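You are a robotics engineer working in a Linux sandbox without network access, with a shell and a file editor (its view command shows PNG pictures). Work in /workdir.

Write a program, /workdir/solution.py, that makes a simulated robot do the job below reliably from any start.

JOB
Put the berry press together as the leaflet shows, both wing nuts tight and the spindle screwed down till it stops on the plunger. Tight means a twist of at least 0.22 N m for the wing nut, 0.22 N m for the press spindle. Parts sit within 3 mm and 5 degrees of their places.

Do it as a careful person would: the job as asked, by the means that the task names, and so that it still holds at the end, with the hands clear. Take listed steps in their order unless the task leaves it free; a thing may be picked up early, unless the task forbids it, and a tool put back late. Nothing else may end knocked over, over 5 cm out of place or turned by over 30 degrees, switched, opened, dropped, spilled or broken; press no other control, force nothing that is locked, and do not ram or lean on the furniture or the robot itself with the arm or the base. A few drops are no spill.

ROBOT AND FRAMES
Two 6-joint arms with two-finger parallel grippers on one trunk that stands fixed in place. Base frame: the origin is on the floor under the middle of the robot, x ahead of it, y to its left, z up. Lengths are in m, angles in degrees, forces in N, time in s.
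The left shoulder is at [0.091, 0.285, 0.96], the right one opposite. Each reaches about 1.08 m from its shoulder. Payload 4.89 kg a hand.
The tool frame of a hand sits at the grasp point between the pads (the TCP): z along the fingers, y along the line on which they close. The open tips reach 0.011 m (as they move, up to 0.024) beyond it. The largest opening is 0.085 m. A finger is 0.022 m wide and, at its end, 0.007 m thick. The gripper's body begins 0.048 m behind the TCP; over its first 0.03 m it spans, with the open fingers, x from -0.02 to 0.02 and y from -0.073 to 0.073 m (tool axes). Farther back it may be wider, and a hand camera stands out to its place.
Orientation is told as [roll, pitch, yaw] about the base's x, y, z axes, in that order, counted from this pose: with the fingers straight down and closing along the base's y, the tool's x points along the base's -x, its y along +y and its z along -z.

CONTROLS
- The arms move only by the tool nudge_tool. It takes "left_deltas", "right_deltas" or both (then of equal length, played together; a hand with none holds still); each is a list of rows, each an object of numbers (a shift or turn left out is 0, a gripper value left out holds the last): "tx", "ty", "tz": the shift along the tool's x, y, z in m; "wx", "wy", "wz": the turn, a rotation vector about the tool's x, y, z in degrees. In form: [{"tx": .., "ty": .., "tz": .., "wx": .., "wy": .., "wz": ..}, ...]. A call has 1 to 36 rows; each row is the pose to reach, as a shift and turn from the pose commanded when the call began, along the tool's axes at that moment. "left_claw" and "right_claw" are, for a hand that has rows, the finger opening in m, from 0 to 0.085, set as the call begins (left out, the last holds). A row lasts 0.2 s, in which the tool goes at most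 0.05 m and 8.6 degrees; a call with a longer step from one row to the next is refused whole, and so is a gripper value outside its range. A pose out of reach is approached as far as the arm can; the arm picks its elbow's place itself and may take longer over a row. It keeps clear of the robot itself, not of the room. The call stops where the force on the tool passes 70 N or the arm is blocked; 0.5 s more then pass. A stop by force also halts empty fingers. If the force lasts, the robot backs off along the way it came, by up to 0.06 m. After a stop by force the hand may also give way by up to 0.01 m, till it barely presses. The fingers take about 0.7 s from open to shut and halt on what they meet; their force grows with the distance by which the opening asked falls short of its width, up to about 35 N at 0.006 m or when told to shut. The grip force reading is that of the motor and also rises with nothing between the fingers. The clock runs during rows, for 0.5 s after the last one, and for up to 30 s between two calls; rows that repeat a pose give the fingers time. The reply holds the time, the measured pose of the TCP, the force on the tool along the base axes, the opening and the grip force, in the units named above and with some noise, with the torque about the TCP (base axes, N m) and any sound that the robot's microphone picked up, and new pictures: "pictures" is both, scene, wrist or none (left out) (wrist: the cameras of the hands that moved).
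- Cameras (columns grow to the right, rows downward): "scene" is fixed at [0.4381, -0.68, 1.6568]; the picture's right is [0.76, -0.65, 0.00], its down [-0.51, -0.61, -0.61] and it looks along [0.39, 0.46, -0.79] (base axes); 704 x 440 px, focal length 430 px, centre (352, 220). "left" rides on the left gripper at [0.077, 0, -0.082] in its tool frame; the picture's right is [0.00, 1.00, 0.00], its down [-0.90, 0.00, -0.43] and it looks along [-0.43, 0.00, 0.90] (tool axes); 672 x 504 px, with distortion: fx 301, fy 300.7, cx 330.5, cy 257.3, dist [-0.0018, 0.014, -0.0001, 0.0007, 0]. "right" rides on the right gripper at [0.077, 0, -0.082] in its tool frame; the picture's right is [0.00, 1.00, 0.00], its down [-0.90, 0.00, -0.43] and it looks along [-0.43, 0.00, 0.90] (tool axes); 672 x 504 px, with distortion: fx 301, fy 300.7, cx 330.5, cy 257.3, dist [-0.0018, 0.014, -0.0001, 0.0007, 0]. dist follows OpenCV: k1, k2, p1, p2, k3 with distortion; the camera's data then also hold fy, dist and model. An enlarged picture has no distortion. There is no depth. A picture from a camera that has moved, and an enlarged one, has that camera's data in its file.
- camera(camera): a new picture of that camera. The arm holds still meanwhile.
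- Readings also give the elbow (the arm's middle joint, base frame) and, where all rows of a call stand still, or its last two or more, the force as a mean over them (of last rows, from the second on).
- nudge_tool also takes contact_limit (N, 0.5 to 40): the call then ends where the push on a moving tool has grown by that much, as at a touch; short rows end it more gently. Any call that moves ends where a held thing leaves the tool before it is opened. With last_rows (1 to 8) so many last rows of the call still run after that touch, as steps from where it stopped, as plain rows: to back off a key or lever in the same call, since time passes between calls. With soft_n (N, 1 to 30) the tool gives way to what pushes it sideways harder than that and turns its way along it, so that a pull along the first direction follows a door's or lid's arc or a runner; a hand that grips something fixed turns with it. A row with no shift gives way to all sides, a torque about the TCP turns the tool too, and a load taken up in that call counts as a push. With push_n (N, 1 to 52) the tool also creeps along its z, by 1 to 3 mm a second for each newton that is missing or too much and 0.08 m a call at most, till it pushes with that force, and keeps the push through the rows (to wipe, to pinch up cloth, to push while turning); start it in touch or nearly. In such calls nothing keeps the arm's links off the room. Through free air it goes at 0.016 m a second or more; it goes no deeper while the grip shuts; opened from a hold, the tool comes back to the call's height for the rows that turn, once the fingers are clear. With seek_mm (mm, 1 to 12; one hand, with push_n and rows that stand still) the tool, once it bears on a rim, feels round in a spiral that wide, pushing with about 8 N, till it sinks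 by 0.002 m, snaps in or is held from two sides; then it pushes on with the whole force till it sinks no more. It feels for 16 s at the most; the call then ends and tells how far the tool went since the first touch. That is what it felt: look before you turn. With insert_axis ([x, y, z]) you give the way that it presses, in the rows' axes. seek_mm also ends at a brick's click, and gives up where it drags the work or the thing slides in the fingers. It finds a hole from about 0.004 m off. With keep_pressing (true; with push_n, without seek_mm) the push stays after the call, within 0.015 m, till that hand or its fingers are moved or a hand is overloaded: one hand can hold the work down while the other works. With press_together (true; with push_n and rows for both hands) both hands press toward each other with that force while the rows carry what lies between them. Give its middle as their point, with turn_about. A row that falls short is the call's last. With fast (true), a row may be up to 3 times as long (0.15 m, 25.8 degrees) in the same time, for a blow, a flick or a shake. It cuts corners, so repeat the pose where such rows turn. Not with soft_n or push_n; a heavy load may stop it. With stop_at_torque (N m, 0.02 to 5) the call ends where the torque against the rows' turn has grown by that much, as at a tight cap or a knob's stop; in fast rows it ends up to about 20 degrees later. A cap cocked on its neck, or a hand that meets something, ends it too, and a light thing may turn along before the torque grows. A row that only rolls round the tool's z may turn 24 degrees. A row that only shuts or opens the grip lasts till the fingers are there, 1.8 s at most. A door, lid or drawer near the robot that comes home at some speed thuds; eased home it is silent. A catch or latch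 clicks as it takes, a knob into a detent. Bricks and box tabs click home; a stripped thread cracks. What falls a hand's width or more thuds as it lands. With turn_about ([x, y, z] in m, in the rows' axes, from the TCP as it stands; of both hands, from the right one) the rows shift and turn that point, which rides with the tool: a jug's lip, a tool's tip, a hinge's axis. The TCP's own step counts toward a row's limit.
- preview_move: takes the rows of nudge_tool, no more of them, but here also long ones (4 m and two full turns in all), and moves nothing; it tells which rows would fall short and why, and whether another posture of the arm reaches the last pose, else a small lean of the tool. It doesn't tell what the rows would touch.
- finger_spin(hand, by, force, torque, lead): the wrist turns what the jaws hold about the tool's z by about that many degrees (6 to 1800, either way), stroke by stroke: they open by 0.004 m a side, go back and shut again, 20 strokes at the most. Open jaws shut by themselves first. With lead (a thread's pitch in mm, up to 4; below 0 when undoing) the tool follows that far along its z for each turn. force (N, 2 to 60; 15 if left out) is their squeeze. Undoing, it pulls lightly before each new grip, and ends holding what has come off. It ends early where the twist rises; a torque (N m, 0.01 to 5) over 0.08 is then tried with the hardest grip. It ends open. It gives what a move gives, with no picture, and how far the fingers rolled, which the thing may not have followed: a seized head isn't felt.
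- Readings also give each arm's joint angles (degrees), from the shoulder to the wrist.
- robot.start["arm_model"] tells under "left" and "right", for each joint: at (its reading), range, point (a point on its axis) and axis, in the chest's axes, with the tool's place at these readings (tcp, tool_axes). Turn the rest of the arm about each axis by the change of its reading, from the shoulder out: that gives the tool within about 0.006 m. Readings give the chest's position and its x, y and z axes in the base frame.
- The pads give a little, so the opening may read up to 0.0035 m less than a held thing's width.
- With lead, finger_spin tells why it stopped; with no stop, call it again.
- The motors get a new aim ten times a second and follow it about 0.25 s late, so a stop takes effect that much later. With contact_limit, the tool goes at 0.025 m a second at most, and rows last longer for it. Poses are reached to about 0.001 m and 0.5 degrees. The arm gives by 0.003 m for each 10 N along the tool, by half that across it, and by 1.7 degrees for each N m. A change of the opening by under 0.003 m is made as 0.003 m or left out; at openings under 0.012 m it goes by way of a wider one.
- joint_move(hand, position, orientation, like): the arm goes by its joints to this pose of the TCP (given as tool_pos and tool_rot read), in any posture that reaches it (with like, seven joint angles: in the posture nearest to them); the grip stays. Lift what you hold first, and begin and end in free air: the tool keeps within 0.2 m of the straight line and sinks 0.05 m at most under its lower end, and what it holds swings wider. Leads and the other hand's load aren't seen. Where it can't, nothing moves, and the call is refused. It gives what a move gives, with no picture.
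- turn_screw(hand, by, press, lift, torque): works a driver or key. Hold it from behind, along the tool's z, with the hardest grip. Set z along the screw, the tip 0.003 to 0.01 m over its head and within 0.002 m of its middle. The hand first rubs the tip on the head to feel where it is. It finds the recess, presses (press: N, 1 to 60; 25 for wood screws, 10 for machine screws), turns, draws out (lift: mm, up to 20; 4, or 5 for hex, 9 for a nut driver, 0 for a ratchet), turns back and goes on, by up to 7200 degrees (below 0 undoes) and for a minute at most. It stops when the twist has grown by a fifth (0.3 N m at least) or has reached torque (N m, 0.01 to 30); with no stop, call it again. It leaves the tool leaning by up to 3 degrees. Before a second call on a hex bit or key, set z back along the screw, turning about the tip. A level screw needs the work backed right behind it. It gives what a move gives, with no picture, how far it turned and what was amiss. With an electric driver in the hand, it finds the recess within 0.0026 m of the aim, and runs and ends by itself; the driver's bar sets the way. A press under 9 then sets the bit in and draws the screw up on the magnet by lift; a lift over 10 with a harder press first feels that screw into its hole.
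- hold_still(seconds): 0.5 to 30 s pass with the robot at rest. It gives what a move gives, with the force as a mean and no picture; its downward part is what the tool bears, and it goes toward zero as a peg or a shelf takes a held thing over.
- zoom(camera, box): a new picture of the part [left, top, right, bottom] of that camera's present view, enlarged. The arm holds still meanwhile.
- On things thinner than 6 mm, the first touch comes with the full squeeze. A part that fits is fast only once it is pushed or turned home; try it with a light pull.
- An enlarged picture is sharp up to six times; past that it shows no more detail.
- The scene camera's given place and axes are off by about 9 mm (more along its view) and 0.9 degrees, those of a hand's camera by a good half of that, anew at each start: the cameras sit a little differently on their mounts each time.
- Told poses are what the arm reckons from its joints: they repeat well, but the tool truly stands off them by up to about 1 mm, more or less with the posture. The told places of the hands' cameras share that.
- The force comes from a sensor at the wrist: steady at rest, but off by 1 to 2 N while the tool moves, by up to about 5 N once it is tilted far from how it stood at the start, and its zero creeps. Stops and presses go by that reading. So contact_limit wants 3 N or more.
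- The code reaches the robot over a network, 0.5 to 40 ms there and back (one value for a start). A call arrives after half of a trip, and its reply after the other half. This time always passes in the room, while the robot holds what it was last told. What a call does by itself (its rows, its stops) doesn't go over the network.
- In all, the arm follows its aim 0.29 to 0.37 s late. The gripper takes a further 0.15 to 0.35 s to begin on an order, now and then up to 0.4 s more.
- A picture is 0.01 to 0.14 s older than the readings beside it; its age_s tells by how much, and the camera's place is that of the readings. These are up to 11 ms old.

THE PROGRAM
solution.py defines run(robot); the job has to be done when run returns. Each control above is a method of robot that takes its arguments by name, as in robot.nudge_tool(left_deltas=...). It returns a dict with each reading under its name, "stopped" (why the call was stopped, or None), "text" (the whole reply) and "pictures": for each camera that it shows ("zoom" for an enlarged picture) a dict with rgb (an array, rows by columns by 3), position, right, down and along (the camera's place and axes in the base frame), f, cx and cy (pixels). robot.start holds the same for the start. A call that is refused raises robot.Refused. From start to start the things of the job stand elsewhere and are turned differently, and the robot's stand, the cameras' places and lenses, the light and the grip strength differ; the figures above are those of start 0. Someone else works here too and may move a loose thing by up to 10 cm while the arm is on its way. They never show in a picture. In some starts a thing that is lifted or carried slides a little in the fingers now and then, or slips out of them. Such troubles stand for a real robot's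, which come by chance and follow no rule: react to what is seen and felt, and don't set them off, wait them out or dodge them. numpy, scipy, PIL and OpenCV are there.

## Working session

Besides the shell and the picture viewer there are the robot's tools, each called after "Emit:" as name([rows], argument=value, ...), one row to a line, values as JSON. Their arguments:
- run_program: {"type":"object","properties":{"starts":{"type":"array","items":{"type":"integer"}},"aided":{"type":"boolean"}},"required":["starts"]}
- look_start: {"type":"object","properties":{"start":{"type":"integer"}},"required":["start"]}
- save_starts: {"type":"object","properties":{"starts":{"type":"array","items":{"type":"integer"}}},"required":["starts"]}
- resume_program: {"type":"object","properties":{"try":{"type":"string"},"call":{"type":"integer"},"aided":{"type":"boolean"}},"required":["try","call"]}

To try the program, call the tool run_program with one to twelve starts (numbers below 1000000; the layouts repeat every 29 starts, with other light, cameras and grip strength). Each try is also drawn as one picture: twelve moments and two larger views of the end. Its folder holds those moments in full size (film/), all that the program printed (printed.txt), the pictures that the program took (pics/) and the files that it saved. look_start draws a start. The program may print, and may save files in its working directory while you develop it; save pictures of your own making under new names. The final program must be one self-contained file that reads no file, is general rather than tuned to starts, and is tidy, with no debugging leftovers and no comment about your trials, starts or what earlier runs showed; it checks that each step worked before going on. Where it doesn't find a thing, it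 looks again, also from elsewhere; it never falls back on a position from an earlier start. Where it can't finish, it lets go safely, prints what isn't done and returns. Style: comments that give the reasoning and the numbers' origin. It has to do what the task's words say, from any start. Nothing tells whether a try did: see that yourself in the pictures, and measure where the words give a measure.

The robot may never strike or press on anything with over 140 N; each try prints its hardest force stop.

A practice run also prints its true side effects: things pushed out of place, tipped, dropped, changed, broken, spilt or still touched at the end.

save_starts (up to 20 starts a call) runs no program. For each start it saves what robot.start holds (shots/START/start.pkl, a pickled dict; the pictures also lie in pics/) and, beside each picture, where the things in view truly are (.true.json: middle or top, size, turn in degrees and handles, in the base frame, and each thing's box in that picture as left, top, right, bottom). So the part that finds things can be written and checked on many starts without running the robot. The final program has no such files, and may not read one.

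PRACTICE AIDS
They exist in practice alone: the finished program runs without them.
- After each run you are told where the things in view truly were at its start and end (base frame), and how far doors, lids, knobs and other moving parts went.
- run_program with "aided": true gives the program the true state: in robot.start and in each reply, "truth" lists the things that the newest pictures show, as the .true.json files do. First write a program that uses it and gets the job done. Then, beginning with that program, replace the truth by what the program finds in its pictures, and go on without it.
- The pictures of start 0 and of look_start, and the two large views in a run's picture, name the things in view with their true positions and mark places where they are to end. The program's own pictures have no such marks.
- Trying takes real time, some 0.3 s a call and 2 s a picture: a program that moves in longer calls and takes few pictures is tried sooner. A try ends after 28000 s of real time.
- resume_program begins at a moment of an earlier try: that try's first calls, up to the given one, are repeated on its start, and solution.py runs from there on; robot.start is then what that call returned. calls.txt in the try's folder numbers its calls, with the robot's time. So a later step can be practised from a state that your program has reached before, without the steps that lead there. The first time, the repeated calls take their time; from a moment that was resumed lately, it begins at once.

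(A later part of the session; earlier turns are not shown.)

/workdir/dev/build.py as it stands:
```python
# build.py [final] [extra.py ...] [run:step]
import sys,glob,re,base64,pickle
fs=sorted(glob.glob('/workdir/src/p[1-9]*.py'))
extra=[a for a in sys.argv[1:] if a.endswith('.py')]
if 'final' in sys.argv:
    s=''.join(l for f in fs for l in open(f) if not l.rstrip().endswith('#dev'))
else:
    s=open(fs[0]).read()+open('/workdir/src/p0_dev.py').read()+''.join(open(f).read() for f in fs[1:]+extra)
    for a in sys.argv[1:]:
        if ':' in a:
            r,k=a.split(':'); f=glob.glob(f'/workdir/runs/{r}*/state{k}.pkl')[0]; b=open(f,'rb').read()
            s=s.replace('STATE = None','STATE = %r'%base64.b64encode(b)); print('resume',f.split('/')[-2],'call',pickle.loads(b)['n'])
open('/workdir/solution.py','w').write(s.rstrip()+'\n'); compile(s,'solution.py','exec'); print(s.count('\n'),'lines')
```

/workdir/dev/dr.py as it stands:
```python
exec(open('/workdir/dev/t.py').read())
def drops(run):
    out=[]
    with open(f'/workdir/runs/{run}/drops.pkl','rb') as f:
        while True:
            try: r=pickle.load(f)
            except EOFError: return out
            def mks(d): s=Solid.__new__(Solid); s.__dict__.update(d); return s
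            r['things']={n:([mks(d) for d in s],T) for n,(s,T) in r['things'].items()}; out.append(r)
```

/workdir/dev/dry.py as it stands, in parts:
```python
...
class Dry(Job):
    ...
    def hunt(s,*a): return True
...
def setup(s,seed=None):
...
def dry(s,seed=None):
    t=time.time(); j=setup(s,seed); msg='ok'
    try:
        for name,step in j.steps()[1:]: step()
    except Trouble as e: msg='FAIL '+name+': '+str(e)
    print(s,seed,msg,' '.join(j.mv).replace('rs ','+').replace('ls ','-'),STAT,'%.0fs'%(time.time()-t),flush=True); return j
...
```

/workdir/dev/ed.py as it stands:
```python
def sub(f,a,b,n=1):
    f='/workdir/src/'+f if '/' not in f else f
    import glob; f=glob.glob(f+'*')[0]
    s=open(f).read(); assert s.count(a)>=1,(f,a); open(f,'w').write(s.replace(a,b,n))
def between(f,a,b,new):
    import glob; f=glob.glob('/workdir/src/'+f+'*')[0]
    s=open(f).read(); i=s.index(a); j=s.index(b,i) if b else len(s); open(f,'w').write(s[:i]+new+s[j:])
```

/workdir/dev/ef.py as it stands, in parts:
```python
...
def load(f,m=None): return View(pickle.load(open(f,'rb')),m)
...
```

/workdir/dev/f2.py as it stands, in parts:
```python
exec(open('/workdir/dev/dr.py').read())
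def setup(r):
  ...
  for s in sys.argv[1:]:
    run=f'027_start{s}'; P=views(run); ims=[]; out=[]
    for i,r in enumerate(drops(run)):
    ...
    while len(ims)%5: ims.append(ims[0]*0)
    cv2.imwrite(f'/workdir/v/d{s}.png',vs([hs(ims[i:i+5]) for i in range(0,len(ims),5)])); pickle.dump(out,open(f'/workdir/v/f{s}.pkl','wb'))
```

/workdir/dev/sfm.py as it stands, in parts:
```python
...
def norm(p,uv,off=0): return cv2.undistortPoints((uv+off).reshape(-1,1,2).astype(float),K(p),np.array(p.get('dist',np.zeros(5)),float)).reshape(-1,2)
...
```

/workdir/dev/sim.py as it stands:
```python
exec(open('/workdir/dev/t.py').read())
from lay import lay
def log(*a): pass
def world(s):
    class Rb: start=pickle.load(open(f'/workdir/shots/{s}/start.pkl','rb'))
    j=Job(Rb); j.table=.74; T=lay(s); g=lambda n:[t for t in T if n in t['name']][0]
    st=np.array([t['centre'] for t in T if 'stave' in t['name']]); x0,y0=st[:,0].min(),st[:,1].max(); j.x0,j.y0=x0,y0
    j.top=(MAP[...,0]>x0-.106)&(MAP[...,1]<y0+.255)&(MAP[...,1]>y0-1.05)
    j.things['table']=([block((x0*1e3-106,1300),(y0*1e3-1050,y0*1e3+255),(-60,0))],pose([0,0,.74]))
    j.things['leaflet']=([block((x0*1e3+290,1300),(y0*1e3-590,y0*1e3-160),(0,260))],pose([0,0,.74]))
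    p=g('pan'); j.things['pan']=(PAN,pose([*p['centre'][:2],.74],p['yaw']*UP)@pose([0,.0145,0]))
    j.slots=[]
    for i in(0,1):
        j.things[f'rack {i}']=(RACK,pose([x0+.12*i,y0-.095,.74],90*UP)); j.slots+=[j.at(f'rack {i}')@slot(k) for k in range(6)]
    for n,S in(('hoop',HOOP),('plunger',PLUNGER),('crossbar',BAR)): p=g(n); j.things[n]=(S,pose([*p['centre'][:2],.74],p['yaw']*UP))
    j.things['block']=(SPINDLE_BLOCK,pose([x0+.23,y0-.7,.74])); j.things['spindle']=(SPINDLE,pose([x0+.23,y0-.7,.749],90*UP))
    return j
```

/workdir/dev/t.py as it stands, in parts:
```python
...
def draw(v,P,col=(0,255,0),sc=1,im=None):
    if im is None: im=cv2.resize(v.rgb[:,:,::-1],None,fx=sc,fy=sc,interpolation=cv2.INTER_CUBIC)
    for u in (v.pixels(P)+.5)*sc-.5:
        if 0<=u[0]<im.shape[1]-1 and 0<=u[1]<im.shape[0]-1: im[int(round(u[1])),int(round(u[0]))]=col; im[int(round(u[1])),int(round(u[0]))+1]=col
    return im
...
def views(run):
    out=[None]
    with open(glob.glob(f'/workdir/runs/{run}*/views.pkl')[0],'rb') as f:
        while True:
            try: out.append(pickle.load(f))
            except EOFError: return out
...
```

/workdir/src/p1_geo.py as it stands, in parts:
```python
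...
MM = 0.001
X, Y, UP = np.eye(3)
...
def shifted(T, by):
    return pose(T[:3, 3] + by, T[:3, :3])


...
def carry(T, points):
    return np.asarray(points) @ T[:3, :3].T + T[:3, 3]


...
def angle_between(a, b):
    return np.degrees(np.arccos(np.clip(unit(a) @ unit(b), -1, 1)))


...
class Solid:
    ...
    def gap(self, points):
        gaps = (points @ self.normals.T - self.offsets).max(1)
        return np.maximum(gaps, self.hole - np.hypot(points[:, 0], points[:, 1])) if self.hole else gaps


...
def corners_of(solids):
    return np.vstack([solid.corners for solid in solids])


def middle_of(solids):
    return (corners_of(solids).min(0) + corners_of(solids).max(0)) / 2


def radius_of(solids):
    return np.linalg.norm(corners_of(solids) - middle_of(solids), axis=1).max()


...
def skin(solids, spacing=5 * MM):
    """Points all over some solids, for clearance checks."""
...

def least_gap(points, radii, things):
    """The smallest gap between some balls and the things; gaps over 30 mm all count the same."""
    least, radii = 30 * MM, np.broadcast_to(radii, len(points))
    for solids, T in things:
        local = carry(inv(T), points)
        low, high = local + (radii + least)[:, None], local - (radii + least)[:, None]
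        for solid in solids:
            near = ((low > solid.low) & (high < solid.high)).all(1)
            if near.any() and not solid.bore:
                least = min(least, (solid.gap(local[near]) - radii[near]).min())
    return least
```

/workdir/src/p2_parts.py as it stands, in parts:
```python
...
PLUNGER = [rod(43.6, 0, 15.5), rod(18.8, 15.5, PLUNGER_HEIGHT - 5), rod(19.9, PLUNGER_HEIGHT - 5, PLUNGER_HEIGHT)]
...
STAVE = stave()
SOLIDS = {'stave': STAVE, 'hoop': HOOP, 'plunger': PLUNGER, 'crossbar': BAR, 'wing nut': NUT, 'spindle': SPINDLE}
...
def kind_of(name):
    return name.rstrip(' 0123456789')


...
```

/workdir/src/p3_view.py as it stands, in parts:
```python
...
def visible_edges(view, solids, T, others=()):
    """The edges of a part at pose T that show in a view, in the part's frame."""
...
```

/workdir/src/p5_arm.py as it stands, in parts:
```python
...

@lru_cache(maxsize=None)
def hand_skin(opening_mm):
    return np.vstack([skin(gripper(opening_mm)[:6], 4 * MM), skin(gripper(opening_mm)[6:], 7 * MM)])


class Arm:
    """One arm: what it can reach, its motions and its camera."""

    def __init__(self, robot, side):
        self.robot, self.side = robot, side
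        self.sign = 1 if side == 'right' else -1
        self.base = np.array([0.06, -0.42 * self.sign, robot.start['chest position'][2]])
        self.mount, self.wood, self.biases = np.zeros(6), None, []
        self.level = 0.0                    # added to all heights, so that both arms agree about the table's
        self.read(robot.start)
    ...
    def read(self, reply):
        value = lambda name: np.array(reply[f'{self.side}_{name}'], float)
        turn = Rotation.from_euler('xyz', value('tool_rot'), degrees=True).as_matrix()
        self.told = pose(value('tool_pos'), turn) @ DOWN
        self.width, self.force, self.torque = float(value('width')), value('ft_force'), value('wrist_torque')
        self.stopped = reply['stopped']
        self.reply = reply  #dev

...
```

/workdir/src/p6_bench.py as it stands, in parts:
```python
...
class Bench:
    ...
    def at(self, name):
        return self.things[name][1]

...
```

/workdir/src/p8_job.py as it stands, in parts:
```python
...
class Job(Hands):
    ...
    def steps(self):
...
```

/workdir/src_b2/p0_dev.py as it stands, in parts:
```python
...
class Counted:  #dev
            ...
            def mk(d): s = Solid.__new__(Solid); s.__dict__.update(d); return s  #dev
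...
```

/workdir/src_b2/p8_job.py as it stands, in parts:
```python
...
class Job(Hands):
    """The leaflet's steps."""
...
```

```bash
cd /workdir; cat > dev/dp.py <<'EOF'
import sys; sys.argv=['x']+sys.argv[1:]
exec(open('/workdir/dev/dry.py').read())
import cProfile,pstats,signal
j=setup(int(sys.argv[1]))
def h(*a): raise KeyboardInterrupt
signal.signal(signal.SIGALRM,h); signal.alarm(200)
pr=cProfile.Profile(); pr.enable()
try:
    for name,step in j.steps()[1:]:
        t=time.time(); step(); print(name,j.mv[-3:],'%.0f'%(time.time()-t),flush=True)
except KeyboardInterrupt: import traceback; print(traceback.format_exc()[-2500:])
pr.disable(); pstats.Stats(pr).sort_stats('cumtime').print_stats(28)
EOF
export OMP_NUM_THREADS=1; (python dev/dp.py 25 > /tmp/a.txt 2>&1 & python dev/dp.py 6 > /tmp/b.txt 2>&1; wait); cut -c1-130 /tmp/a.txt; head -24 /tmp/b.txt | cut -c1-130; uptime
```

```text
stave 1 ['rs'] 9
stave 2 ['rs', 'rs'] 10
stave 3 ['rs', 'rs', 'rs'] 13
stave 4 ['rs', 'rs', 'rs'] 6
stave 5 ['rs', 'rs', 'rs'] 14
stave 6 ['rs', 'rs', 'rs'] 2
stave 7 ['rs', 'rs', 'rs'] 12
stave 8 ['rs', 'rs', 'rs'] 5
stave 9 ['rs', 'rs', 'rs'] 2
stave 10 ['rs', 'ls', 'rs'] 12
stave 11 ['rs', 'ls', 'rs'] 10
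stave 12 ['rs', 'ls', 'rs'] 8
the hoop ['ls', 'rs', 'rh'] 18
the plunger ['rs', 'rh', 'rp'] 9
the crossbar ['rh', 'rp', 'rc'] 5
the first wing nut ['lw', 'rw', 'rw'] 63
Traceback (most recent call last):
  File "/workdir/dev/dp.py", line 10, in <module>
    t=time.time(); step(); print(name,j.mv[-3:],'%.0f'%(time.time()-t),flush=True)
                   ~~~~^^
  File "<string>", line 2009, in set_nut
  File "<string>", line 1998, in fasten
  File "<string>", line 1697, in prepare
  File "<string>", line 1687, in <lambda>
  File "<string>", line 1552, in moves
  File "<string>", line 1686, in <lambda>
  File "<string>", line 1891, in <lambda>
  File "<string>", line 1495, in plan
  File "<string>", line 1481, in ease
  File "<string>", line 1481, in <genexpr>
  File "<string>", line 951, in gap
  File "<string>", line 268, in least_gap
  File "/workdir/dev/dp.py", line 5, in h
    def h(*a): raise KeyboardInterrupt
               ^^^^^^^^^^^^^^^^^^^^^^^
KeyboardInterrupt

         50182848 function calls (50126919 primitive calls) in 200.001 seconds

   Ordered by: cumulative time
   List reduced from 466 to 28 due to restriction <28>

   ncalls  tottime  percall  cumtime  percall filename:lineno(function)
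    36779    0.159    0.000  179.310    0.005 <string>:950(gap)
    42927   71.141    0.002  171.969    0.004 <string>:261(least_gap)
       15    0.000    0.000  131.060    8.737 <string>:1898(install)
    64/54    0.007    0.000  119.989    2.222 <string>:1039(travel)
       64    0.697    0.011  119.882    1.873 <string>:991(route)
       21    0.000    0.000  112.013    5.334 <string>:1655(transfer)
    20606    0.146    0.000  105.698    0.005 <string>:1008(toll)
       12    0.000    0.000  102.559    8.547 <string>:1908(set_stave)
       17    0.000    0.000   96.658    5.686 <string>:1683(prepare)
       22    0.000    0.000   87.670    3.985 <string>:1631(seat)
       22    0.001    0.000   87.655    3.984 <string>:1609(bring)
     9416    0.072    0.000   76.641    0.008 <string>:1474(ease)
  6466455   76.551    0.000   76.551    0.000 {method 'reduce' of 'numpy.ufunc' objects}
  2661012    1.012    0.000   73.265    0.000 {method 'all' of 'numpy.ndarray' objects}
        2    0.000    0.000   65.659   32.830 <string>:1988(fasten)
        1    0.000    0.000   63.105   63.105 <string>:2006(set_nut)
2954/2951    0.003    0.000   61.594    0.021 {built-in method builtins.next}
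       20    0.006    0.000   59.507    2.975 <string>:1545(moves)
       10    0.000    0.000   53.769    5.377 <string>:1687(<lambda>)
      103    0.032    0.000   52.181    0.507 <string>:1485(takes)
395352/343503    0.095    0.000   48.448    0.000 {built-in method builtins.min}
    14181    0.016    0.000   48.359    0.003 <string>:1481(<genexpr>)
        1    0.000    0.000   42.456   42.456 <string>:1688(<lambda>)
        2    0.000    0.000   42.456   21.228 <string>:1688(<genexpr>)
       76    0.001    0.000   34.187    0.450 <string>:1891(<lambda>)
      898    0.000    0.000   32.883    0.037 <string>:1686(<lambda>)
        3    0.000    0.000   31.780   10.593 <string>:1917(set_on_axis)


stave 1 ['rs'] 5
stave 2 ['rs', 'rs'] 5
stave 3 ['rs', 'rs', 'rs'] 15
stave 4 ['rs', 'rs', 'rs'] 21
stave 5 ['rs', 'rs', 'rs'] 10
stave 6 ['rs', 'rs', 'rs'] 13
stave 7 ['rs', 'rs', 'rs'] 4
stave 8 ['rs', 'rs', 'rs'] 2
stave 9 ['rs', 'rs', 'rs'] 1
stave 10 ['rs', 'rs', 'rs'] 1
stave 11 ['rs', 'rs', 'rs'] 5
stave 12 ['rs', 'ls', 'rs'] 8
the hoop ['ls', 'rs', 'rh'] 9
the plunger ['rs', 'rh', 'rp'] 7
the crossbar ['rh', 'rp', 'rc'] 4
Traceback (most recent call last):
  File "/workdir/dev/dp.py", line 10, in <module>
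    t=time.time(); step(); print(name,j.mv[-3:],'%.0f'%(time.time()-t),flush=True)
                   ~~~~^^
  File "<string>", line 2009, in set_nut
  File "<string>", line 1998, in fasten
  File "<string>", line 1697, in prepare
  File "<string>", line 1688, in <lambda>
  File "<string>", line 1688, in <genexpr>
 14:44:25 up 15:49,  0 users,  load average: 1.99, 1.79, 1.08
```

```bash
cd /workdir; python - <<'EOF'
exec(open('/workdir/dev/ed.py').read())
s=open('/workdir/src/p1_geo.py').read()
i=s.index('def least_gap')
s=s[:i]+'''def least_gap(points, radii, things):
    """The smallest gap between some balls and the things; gaps over 30 mm all count the same."""
    least, radii = 30 * MM, np.broadcast_to(radii, len(points))
    points = np.ascontiguousarray(points.T)                 # a row for each coordinate is far quicker here
    for solids, T in things:
        middle, radius = ball_round(*solids)
        offsets = points - carry(T, middle)[:, None]
        near = np.flatnonzero((offsets * offsets).sum(0) < (radii + (radius + max(least, 0))) ** 2)
        local, sizes = T[:3, :3].T @ offsets[:, near] + middle[:, None], radii[near]
        for solid in solids if len(near) else ():
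            close = np.maximum(solid.low[:, None] - local, local - solid.high[:, None]).max(0) < sizes + least
            if close.any() and not solid.bore:
                least = min(least, (solid.gap(local[:, close].T) - sizes[close]).min())
    return least

'''
s=s.replace('''def middle_of(solids):
    return (corners_of(solids).min(0) + corners_of(solids).max(0)) / 2


def radius_of(solids):
    return np.linalg.norm(corners_of(solids) - middle_of(solids), axis=1).max()
''','''@lru_cache(maxsize=None)
def ball_round(*solids):
    corners = corners_of(solids)
    middle = (corners.min(0) + corners.max(0)) / 2
    return middle, np.linalg.norm(corners - middle, axis=1).max()


def middle_of(solids):
    return ball_round(*solids)[0]


def radius_of(solids):
    return ball_round(*solids)[1]
''')
s=s.replace("gaps = (points @ self.normals.T - self.offsets).max(1)","gaps = (self.normals @ points.T - self.offsets[:, None]).max(0)")
open('/workdir/src/p1_geo.py','w').write(s)
EOF
export OMP_NUM_THREADS=1; (python dev/dp.py 25 > /tmp/a.txt 2>&1 & python dev/dp.py 6 > /tmp/b.txt 2>&1; wait); cut -c1-130 /tmp/a.txt; head -24 /tmp/b.txt | cut -c1-130; python -c "
exec(open('/workdir/dev/t.py').read()); print(len(hand_skin(30)), len(skin(STAVE)),len(skin(PLUNGER)))"
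```

```text
stave 1 ['rs'] 3
stave 2 ['rs', 'rs'] 3
stave 3 ['rs', 'rs', 'rs'] 3
stave 4 ['rs', 'rs', 'rs'] 1
stave 5 ['rs', 'rs', 'rs'] 5
stave 6 ['rs', 'rs', 'rs'] 0
stave 7 ['rs', 'rs', 'rs'] 4
stave 8 ['rs', 'rs', 'rs'] 1
stave 9 ['rs', 'rs', 'rs'] 1
stave 10 ['rs', 'ls', 'rs'] 3
stave 11 ['rs', 'ls', 'rs'] 3
stave 12 ['rs', 'ls', 'rs'] 2
the hoop ['ls', 'rs', 'rh'] 4
the plunger ['rs', 'rh', 'rp'] 2
the crossbar ['rh', 'rp', 'rc'] 1
the first wing nut ['lw', 'rw', 'rw'] 16
the second wing nut ['rw', 'lw', 'rw'] 3
the spindle ['lw', 'rw', 'rs'] 1
clearing the hands ['lw', 'rw', 'rs'] 0
         48556047 function calls (48504917 primitive calls) in 57.441 seconds

   Ordered by: cumulative time
   List reduced from 389 to 28 due to restriction <28>

   ncalls  tottime  percall  cumtime  percall filename:lineno(function)
    40089    0.133    0.000   37.608    0.001 <string>:959(gap)
    76/65    0.007    0.000   37.468    0.576 <string>:1048(travel)
       76    0.657    0.009   37.344    0.491 <string>:1000(route)
       15    0.000    0.000   35.178    2.345 <string>:1907(install)
       22    0.000    0.000   32.407    1.473 <string>:1664(transfer)
    46237   17.058    0.000   29.366    0.001 <string>:268(least_gap)
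       12    0.000    0.000   29.195    2.433 <string>:1917(set_stave)
       25    0.000    0.000   26.237    1.049 <string>:1640(seat)
       25    0.001    0.000   26.220    1.049 <string>:1618(bring)
       18    0.000    0.000   24.972    1.387 <string>:1692(prepare)
    23407    0.097    0.000   22.738    0.001 <string>:1017(toll)
        3    0.000    0.000   21.010    7.003 <string>:1997(fasten)
        2    0.000    0.000   19.714    9.857 <string>:2015(set_nut)
     9579    0.053    0.000   17.825    0.002 <string>:1483(ease)
3287/3284    0.002    0.000   15.860    0.005 {built-in method builtins.next}
       21    0.006    0.000   15.255    0.726 <string>:1554(moves)
       10    0.000    0.000   13.810    1.381 <string>:1696(<lambda>)
      116    0.025    0.000   12.335    0.106 <string>:1494(takes)
        1    0.000    0.000   10.266   10.266 <string>:1697(<lambda>)
        2    0.000    0.000   10.266    5.133 <string>:1697(<genexpr>)
412600/367171    0.083    0.000    9.621    0.000 {built-in method builtins.min}
    14688    0.010    0.000    9.548    0.001 <string>:1490(<genexpr>)
    40133    0.938    0.000    8.830    0.000 <string>:835(body)
       25    0.000    0.000    8.649    0.346 <string>:21(take)
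       25    0.001    0.000    8.649    0.346 <string>:1566(take)
       89    0.000    0.000    8.017    0.090 <string>:1900(<lambda>)
      909    0.000    0.000    7.134    0.008 <string>:1695(<lambda>)
        3    0.000    0.000    7.114    2.371 <string>:1926(set_on_axis)


stave 1 ['rs'] 2
stave 2 ['rs', 'rs'] 1
stave 3 ['rs', 'rs', 'rs'] 4
stave 4 ['rs', 'rs', 'rs'] 5
stave 5 ['rs', 'rs', 'rs'] 1
stave 6 ['rs', 'rs', 'rs'] 1
stave 7 ['rs', 'rs', 'rs'] 1
stave 8 ['rs', 'rs', 'rs'] 1
stave 9 ['rs', 'rs', 'rs'] 0
stave 10 ['rs', 'rs', 'rs'] 0
stave 11 ['rs', 'rs', 'rs'] 1
stave 12 ['rs', 'ls', 'rs'] 2
the hoop ['ls', 'rs', 'rh'] 1
the plunger ['rs', 'rh', 'rp'] 2
the crossbar ['rh', 'rp', 'rc'] 1
the first wing nut ['rw', 'rw', 'rw'] 59
the second wing nut ['lw', 'rw', 'rw'] 30
the spindle ['rw', 'rw', 'rs'] 1
clearing the hands ['rw', 'rw', 'rs'] 0
         96408319 function calls (96222714 primitive calls) in 113.804 seconds

   Ordered by: cumulative time
   List reduced from 389 to 28 due to restriction <28>

1818 132 1083
```

```bash
cd /workdir; cat dev/x_drop.py | head -70; cat > dev/f3.py <<'EOF'
# f3.py starts : the real hunt/inspect on recorded drops, then the planner
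import sys; ARGS=sys.argv[1:]; sys.argv=['x']
exec(open('/workdir/dev/dry.py').read())
exec(open('/workdir/dev/dr.py').read().split('\n',1)[1])
for s in ARGS:
    run=f'027_start{s}'; P=views(run); ims=[]; out=[]; old=pickle.load(open(f'/workdir/v/f{s}.pkl','rb'))
    for i,r in enumerate(drops(run)):
        t0=time.time(); j=setup(int(s)); j.things=dict(r['things']); j.table,j.top=r['table'],r['top']; name=r['name']; S=SOLIDS[kind_of(name)]
        j.things[name]=(S,r['G']); j.fallen[name]=shifted(r['G'],.5*UP)
        W=[mk(P[n]) for n in r['wide']]; C=[mk(P[n]) for n in r['close']]
        for v in W+C: v.n=0
        Q=[]
        def inspect(name,rough):
            if np.linalg.norm(carry(rough,middle_of(S))-old[i][1])>radius_of(S): Q.append('other'); return 0.,rough
            it=iter(C); j.circle=lambda *a:C; Arm.look=lambda *a:next(it); q,T=Job.inspect(j,name,rough); Q.append(round(q,2)); return q,T
        j.inspect=inspect; under=np.array([*j.middle(name)[:2],j.table+.03])
        ok=Job.hunt(j,name,W,under-.22,under+.22); T=j.at(name); out.append((T,ok))
        print(s,i,name,'%.0fs'%(time.time()-t0),r.get('truth',{}).get('centre'),r.get('truth',{}).get('tilt'),(j.middle(name)*1000).round(),round(angle_between(T[:3,2],UP)),ok,Q,flush=True)
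        v=C[2] if len(C)>2 else C[0]; im=draw(v,carry(T,visible_edges(v,S,T)[0])); im=cv2.resize(im,None,fx=.6,fy=.6,interpolation=cv2.INTER_AREA); cv2.putText(im,f"{s}:{i} {name}",(4,16),0,.5,(0,255,255),2); ims.append(im)
    while len(ims)%5: ims.append(ims[0]*0)
    cv2.imwrite(f'/workdir/v/d{s}.png',vs([hs(ims[i:i+5]) for i in range(0,len(ims),5)])); pickle.dump(out,open(f'/workdir/v/g{s}.pkl','wb'))
EOF
export OMP_NUM_THREADS=1; nohup python dev/f3.py 3 5 11 > /tmp/f3.txt 2>&1 &
cd /workdir; python dev/build.py; sleep 100; cat /tmp/f3.txt
```

```text
def run(robot):
    robot = Counted(robot); job = Job(robot); job.done = []; rng = np.random.default_rng(int(abs(robot.start['right_tool_pos'][0]) * 1e4))
    job.look_round(); job.draw_pan_near(); out = []; arm = job.right
    KEY = dict(stave='stave', hoop='hoop', plunger='plunger', crossbar='crossbar', spindle='spindle'); last = [None]
    def known(): return {n: ([d.__dict__ for d in s], T) for n, (s, T) in job.things.items()}
    def drop(arm, name, grip, lift, where, top):
        if not job.take(arm, name, grip, lift): log('NOT TAKEN', name); return
        solids, T = job.things.pop(name); load = carry(inv(job.held), skin(solids)); T = arm.pose @ inv(job.held)
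        for _ in range(200):
            p = where(); G = pose([*p[:2], 0], rng.uniform(-40, 40) * UP) @ shifted(T, -T[:3, 3]); G = shifted(G, (job.table + rng.uniform(.015, top) - carry(G, skin(solids))[:, 2].min()) * UP)
            S = G @ job.held
            if job.room(*job.things).flat[flat_distance(MAP, p).argmin()] > .1 and arm.reaches(S) and job.gap(arm, S, grip.opening, load) > .008:
                try:
                    if job.travel(arm, S, load=load): break
                except Slipped: log('natural slip'); break
        G = arm.pose @ inv(job.held); arm.claw(grip.opening); job.held = None; arm.move(backed(arm.aim, .03))
        log('DROP', name, show(G)); P = np.r_[carry(G, middle_of(solids))[:2], job.table + .03]; rec = dict(name=name, G=G, things=known(), table=job.table, top=job.top, wide=[], close=[])
        tab = job.things['table']; job.things['table'] = (tab[0], shifted(tab[1], .1 * UP)); a = job.nearest(P); seen = []
        for _ in job.circle(a, P, .3):
            v = a.look(); rec['wide'].append(v.n); seen += robot.truth
        c = [t for t in seen if kind_of(name).split()[-1] in t['name']]
        c = [t for t in c if all(np.linalg.norm(np.array(t['centre']) - job.middle(n)) > .008 for n in job.things if kind_of(n) == kind_of(name))]
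        if c:
            t = min(c, key=lambda t: flat_distance(t['centre'], P)); rec['truth'] = t; P = np.array(t['centre']); log('  truth', t['centre'], t['yaw'], t['tilt']); r = radius_of(solids) + .02
        else: r = .11
        a = job.nearest(P)
        for _ in job.circle(a, P, .2 + radius_of(solids)): rec['close'].append(a.look(P, r).n)
        job.things['table'] = tab
        job.things[name] = ([block(60, 60, (-20, 20))], pose(P)) if not c else ([block(*[1000 * s for s in t['size'][:2]], 1000 * (t['foot_top_z'][1] - t['foot_top_z'][0]))], pose(P, t['yaw'] * UP)); job.done.append(name)
        pickle.dump(rec, open('drops.pkl', 'ab'))
    pan = job.at('pan')[:3, 3]; near = lambda r0, r1: lambda: pan + rng.uniform(r0, r1) * toward(rng.uniform(0, 360))
    def anyplan(name, grips, lift):
        for a in (job.right, job.left):
            g = [g for g in sorted(grips, key=lambda g: g.cost) if job.ease(a, job.at(name) @ g.pose, g, lift, (name,)) is not None]
            if g: return a, name, g[0], lift
    for k in (0, 6, 1, 2):
        grips, goals = STAVE_FACES if k % 6 else STAVE_EDGES, all_round(job.at('pan') @ socket(k), 180)
        name, plan = next(((n, p) for n in job.racked() for p in [job.plan(arm, n, grips, goals, .03, .028)] if p), (None, None))
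        try:
            if plan and job.transfer(arm, name, *plan, .03, .028, .012): job.done.append(name)
        except Trouble as e: log('TROUBLE', e); job.done.append(name); arm.claw(.03)
    for name, where, top in [('wing nut 0', near(.075, .11), .23), ('wing nut 1', near(.13, .22), .23), (0, near(.04, .11), .08), (0, near(.13, .2), .08), (0, lambda: job.slots[rng.integers(12)][:3, 3] + rng.uniform(0, .06) * toward(rng.uniform(0, 360)), .06), (0, near(.1, .15), .08),
                             ('spindle', near(.15, .3), .23), ('plunger', near(.17, .3), .16), ('hoop', near(.12, .3), .2), ('crossbar', near(.1, .3), .23)]:
        try:
            name = name or job.racked()[0]; kind = kind_of(name)
            if kind != 'stave': job.locate(name)
            grips = dict(stave=STAVE_FACES, hoop=HOOP_GRIPS, plunger=PLUNGER_GRIPS, crossbar=BAR_GRIPS, spindle=HUB_GRIPS + LEANING_HUB_GRIPS).get(kind) or nut_shifts(job.at(name))
            p = anyplan(name, grips, .042)
            if p: drop(*p, where, top)
        except Trouble as e: log('TROUBLE', name, e)
2066 lines
3 0 wing nut 0 16s None None [ 722. -102.  793.] 1 True [np.float64(0.61)]
3 1 wing nut 1 14s None None [741. 102. 749.] 119 True [np.float64(0.89)]
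3 2 stave 4 18s [0.701, -0.142, 0.83] 1 [ 701. -142.  832.] 1 True [np.float64(0.84)]
3 3 stave 6 15s [0.89, -0.266, 0.79] 0 [ 890. -266.  791.] 0 True [np.float64(0.83)]
3 4 stave 5 12s [0.807, 0.101, 0.778] 90 [806. 100. 779.] 90 True [np.float64(0.81)]
3 5 stave 7 7s [0.829, -0.092, 0.791] 90 [ 880. -128.  860.] 1 False ['other', 'other', np.float64(0.01)]
```

Emit:
run_program(starts=[0,1,6,7], aided=true)

```text
start 0: the program ran to its end; ended at 2474 s after 1335 calls; force stops 0; side effects: press spindle on the floor; picture: runs/028_start0/film.png
truly, at the start (base frame, m): press pan middle [0.801, -0.081, 0.846], turned -111.0 degrees; oak stave middle [0.75, 0.3, 0.798], turned -90.0 degrees; oak stave middle [0.75, 0.262, 0.798], turned -90.0 degrees; oak stave middle [0.75, 0.224, 0.798], turned -90.0 degrees; oak stave middle [0.75, 0.186, 0.798], turned -90.0 degrees; oak stave middle [0.75, 0.148, 0.798], turned -90.0 degrees; oak stave middle [0.75, 0.11, 0.798], turned -90.0 degrees; oak stave middle [0.87, 0.3, 0.798], turned -90.0 degrees; oak stave middle [0.87, 0.262, 0.798], turned -90.0 degrees; oak stave middle [0.87, 0.224, 0.798], turned -90.0 degrees; oak stave middle [0.87, 0.186, 0.798], turned -90.0 degrees; oak stave middle [0.87, 0.148, 0.798], turned -90.0 degrees; oak stave middle [0.87, 0.11, 0.798], turned -90.0 degrees; wooden plunger middle [0.773, -0.573, 0.798], turned -154.0 degrees; top hoop middle [0.766, -0.328, 0.747], turned -89.0 degrees; crossbar middle [0.906, -0.477, 0.753], turned 100.0 degrees
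truly, at the end (base frame, m): press pan middle [0.747, -0.104, 0.846], turned -112.0 degrees; oak stave middle [0.753, -0.052, 0.83], turned -82.0 degrees; oak stave middle [0.818, -0.102, 0.83], turned 8.0 degrees; oak stave middle [0.796, -0.154, 0.83], turned -52.0 degrees; oak stave middle [0.769, -0.165, 0.83], turned -82.0 degrees; oak stave middle [0.74, -0.162, 0.83], turned -112.0 degrees; oak stave middle [0.717, -0.144, 0.83], turned -142.0 degrees; oak stave middle [0.705, -0.117, 0.83], turned 8.0 degrees; oak stave middle [0.726, -0.064, 0.83], turned -52.0 degrees; oak stave middle [0.806, -0.075, 0.83], turned -142.0 degrees; wooden plunger middle [0.761, -0.111, 0.838], turned -113.0 degrees; top hoop middle [0.76, -0.108, 0.876], turned -82.0 degrees; crossbar middle [0.741, -0.082, 0.896], turned 28.0 degrees; wing nut middle [0.798, -0.019, 0.948], turned -151.0 degrees; wing nut middle [0.725, -0.199, 0.948], turned 59.0 degrees; press spindle middle [0.574, -0.14, 0.009], turned 42.0 degrees
At the crossbar: the crossbar would not go into its place.
At the crossbar: the crossbar would not go into its place.
At the first wing nut: the post is not where it should be.
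At the spindle: the crossbar is not where it should be.
At the spindle: the crossbar is not where it should be.
At the spindle: the spindle is not on its thread.
At the spindle: the spindle lies where no hand can take it.
At the spindle: the spindle lies where no hand can take it.
At the spindle: the spindle lies where no hand can take it.
At the spindle: the spindle lies where no hand can take it.
At the spindle: the spindle lies where no hand can take it.
Gave up. Not done: the spindle

start 1: the program ran to its end; ended at 2028 s after 1195 calls; force stops 0; side effects: none; picture: runs/028_start1/film.png
truly, at the start (base frame, m): press pan middle [0.845, -0.159, 0.846], turned -84.0 degrees; oak stave middle [0.7, 0.25, 0.798], turned -90.0 degrees; oak stave middle [0.7, 0.212, 0.798], turned -90.0 degrees; oak stave middle [0.7, 0.174, 0.798], turned -90.0 degrees; oak stave middle [0.7, 0.136, 0.798], turned -90.0 degrees; oak stave middle [0.7, 0.098, 0.798], turned -90.0 degrees; oak stave middle [0.7, 0.06, 0.798], turned -90.0 degrees; oak stave middle [0.82, 0.25, 0.798], turned -90.0 degrees; oak stave middle [0.82, 0.212, 0.798], turned -90.0 degrees; oak stave middle [0.82, 0.174, 0.798], turned -90.0 degrees; oak stave middle [0.82, 0.136, 0.798], turned -90.0 degrees; oak stave middle [0.82, 0.098, 0.798], turned -90.0 degrees; oak stave middle [0.82, 0.06, 0.798], turned -90.0 degrees; wooden plunger middle [0.663, -0.548, 0.798], turned -54.0 degrees; top hoop middle [0.729, -0.395, 0.747], turned -85.0 degrees; crossbar middle [0.88, -0.61, 0.753], turned 32.0 degrees
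truly, at the end (base frame, m): press pan middle [0.789, -0.178, 0.846], turned -87.0 degrees; oak stave middle [0.773, -0.13, 0.83], turned -57.0 degrees; oak stave middle [0.852, -0.146, 0.83], turned 33.0 degrees; oak stave middle [0.8, -0.12, 0.83], turned -87.0 degrees; oak stave middle [0.778, -0.228, 0.83], turned -117.0 degrees; oak stave middle [0.757, -0.209, 0.83], turned -147.0 degrees; oak stave middle [0.747, -0.18, 0.83], turned 3.0 degrees; oak stave middle [0.753, -0.152, 0.83], turned -27.0 degrees; oak stave middle [0.83, -0.126, 0.83], turned -117.0 degrees; oak stave middle [0.861, -0.174, 0.83], turned -177.0 degrees; wooden plunger middle [0.804, -0.177, 0.838], turned -22.0 degrees; top hoop middle [0.805, -0.177, 0.875], turned -52.0 degrees; crossbar middle [0.804, -0.177, 0.933], turned 93.0 degrees; wing nut middle [0.81, -0.274, 0.948], turned 90.0 degrees; wing nut middle [0.798, -0.08, 0.948], turned 174.0 degrees; press spindle middle [0.804, -0.177, 0.945], turned 0.0 degrees
At the first wing nut: the wing nut is not in the fingers.
At the first wing nut: the wing nut is not where it should be.
At the second wing nut: the wing nut is not in the fingers.
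The press is assembled.

start 6: the program ran to its end; ended at 1675 s after 1047 calls; force stops 0; side effects: none; picture: runs/028_start6/film.png
truly, at the start (base frame, m): press pan middle [0.847, -0.171, 0.846], turned -177.0 degrees; oak stave middle [0.75, 0.2, 0.798], turned -90.0 degrees; oak stave middle [0.75, 0.162, 0.798], turned -90.0 degrees; oak stave middle [0.75, 0.124, 0.798], turned -90.0 degrees; oak stave middle [0.75, 0.086, 0.798], turned -90.0 degrees; oak stave middle [0.75, 0.048, 0.798], turned -90.0 degrees; oak stave middle [0.75, 0.01, 0.798], turned -90.0 degrees; oak stave middle [0.87, 0.2, 0.798], turned -90.0 degrees; oak stave middle [0.87, 0.162, 0.798], turned -90.0 degrees; oak stave middle [0.87, 0.124, 0.798], turned -90.0 degrees; oak stave middle [0.87, 0.086, 0.798], turned -90.0 degrees; oak stave middle [0.87, 0.048, 0.798], turned -90.0 degrees; oak stave middle [0.87, 0.01, 0.798], turned -90.0 degrees; wooden plunger middle [0.744, -0.69, 0.798], turned 27.0 degrees; top hoop middle [0.798, -0.454, 0.747], turned 22.0 degrees; crossbar middle [0.925, -0.644, 0.753], turned -143.0 degrees
truly, at the end (base frame, m): press pan middle [0.772, -0.191, 0.846], turned -179.0 degrees; oak stave middle [0.822, -0.233, 0.83], turned -29.0 degrees; oak stave middle [0.773, -0.262, 0.83], turned -89.0 degrees; oak stave middle [0.745, -0.256, 0.83], turned -118.0 degrees; oak stave middle [0.724, -0.235, 0.83], turned -149.0 degrees; oak stave middle [0.715, -0.207, 0.83], turned -179.0 degrees; oak stave middle [0.722, -0.178, 0.83], turned -29.0 degrees; oak stave middle [0.742, -0.157, 0.83], turned -59.0 degrees; oak stave middle [0.771, -0.149, 0.83], turned -89.0 degrees; oak stave middle [0.8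, -0.156, 0.83], turned -118.0 degrees; oak stave middle [0.821, -0.176, 0.83], turned -149.0 degrees; oak stave middle [0.801, -0.254, 0.83], turned -59.0 degrees; wooden plunger middle [0.773, -0.206, 0.838], turned 57.0 degrees; top hoop middle [0.773, -0.204, 0.875], turned 53.0 degrees; crossbar middle [0.773, -0.205, 0.933], turned -179.0 degrees; wing nut middle [0.675, -0.208, 0.948], turned -31.0 degrees
At the second wing nut: the wing nut is not in the fingers.
The press is assembled.

start 7: the program ran to its end; ended at 2102 s after 1139 calls; force stops 0; side effects: none; picture: runs/028_start7/film.png
truly, at the start (base frame, m): press pan middle [0.879, -0.177, 0.846], turned -15.0 degrees; oak stave middle [0.75, 0.2, 0.798], turned -90.0 degrees; oak stave middle [0.75, 0.162, 0.798], turned -90.0 degrees; oak stave middle [0.75, 0.124, 0.798], turned -90.0 degrees; oak stave middle [0.75, 0.086, 0.798], turned -90.0 degrees; oak stave middle [0.75, 0.048, 0.798], turned -90.0 degrees; oak stave middle [0.75, 0.01, 0.798], turned -90.0 degrees; oak stave middle [0.87, 0.2, 0.798], turned -90.0 degrees; oak stave middle [0.87, 0.162, 0.798], turned -90.0 degrees; oak stave middle [0.87, 0.124, 0.798], turned -90.0 degrees; oak stave middle [0.87, 0.086, 0.798], turned -90.0 degrees; oak stave middle [0.87, 0.048, 0.798], turned -90.0 degrees; oak stave middle [0.87, 0.01, 0.798], turned -90.0 degrees; wooden plunger middle [0.76, -0.741, 0.798], turned -76.0 degrees; top hoop middle [0.731, -0.463, 0.747], turned 91.0 degrees; crossbar middle [0.874, -0.623, 0.753], turned 102.0 degrees
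truly, at the end (base frame, m): press pan middle [0.773, -0.21, 0.846], turned -23.0 degrees; oak stave middle [0.745, -0.151, 0.83], turned -53.0 degrees; oak stave middle [0.8, -0.144, 0.83], turned -113.0 degrees; oak stave middle [0.824, -0.163, 0.83], turned -143.0 degrees; oak stave middle [0.835, -0.19, 0.83], turned -173.0 degrees; oak stave middle [0.813, -0.242, 0.83], turned -53.0 degrees; oak stave middle [0.786, -0.253, 0.83], turned -83.0 degrees; oak stave middle [0.757, -0.249, 0.83], turned 67.0 degrees; oak stave middle [0.733, -0.231, 0.83], turned 37.0 degrees; oak stave middle [0.722, -0.203, 0.83], turned 7.0 degrees; oak stave middle [0.771, -0.14, 0.83], turned -83.0 degrees; wooden plunger middle [0.779, -0.196, 0.838], turned -38.0 degrees; top hoop middle [0.779, -0.196, 0.875], turned 127.0 degrees; crossbar middle [0.779, -0.196, 0.933], turned 157.0 degrees; wing nut middle [0.718, -0.391, 0.752], turned 89.0 degrees; wing nut middle [0.807, 0.024, 0.749], turned -116.0 degrees
At the crossbar: the right arm was stopped: stopped in row 14 (right hand): the held thing left the tool; the commanded pose is now the measured one.
At the crossbar: the crossbar would not go into its place.
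At the crossbar: the crossbar is no longer there.
At the first wing nut: the wing nut could not be lifted.
At the first wing nut: the post is not where it should be.
At the first wing nut: the wing nut would not go into its place.
At the first wing nut: the post is not where it should be.
At the first wing nut: the wing nut would not go into its place.
At the first wing nut: the wing nut would not go into its place.
At the first wing nut: the post is not where it should be.
At the first wing nut: the wing nut would not go into its place.
Gave up. Not done: the first wing nut, the second wing nut, the spindle
```

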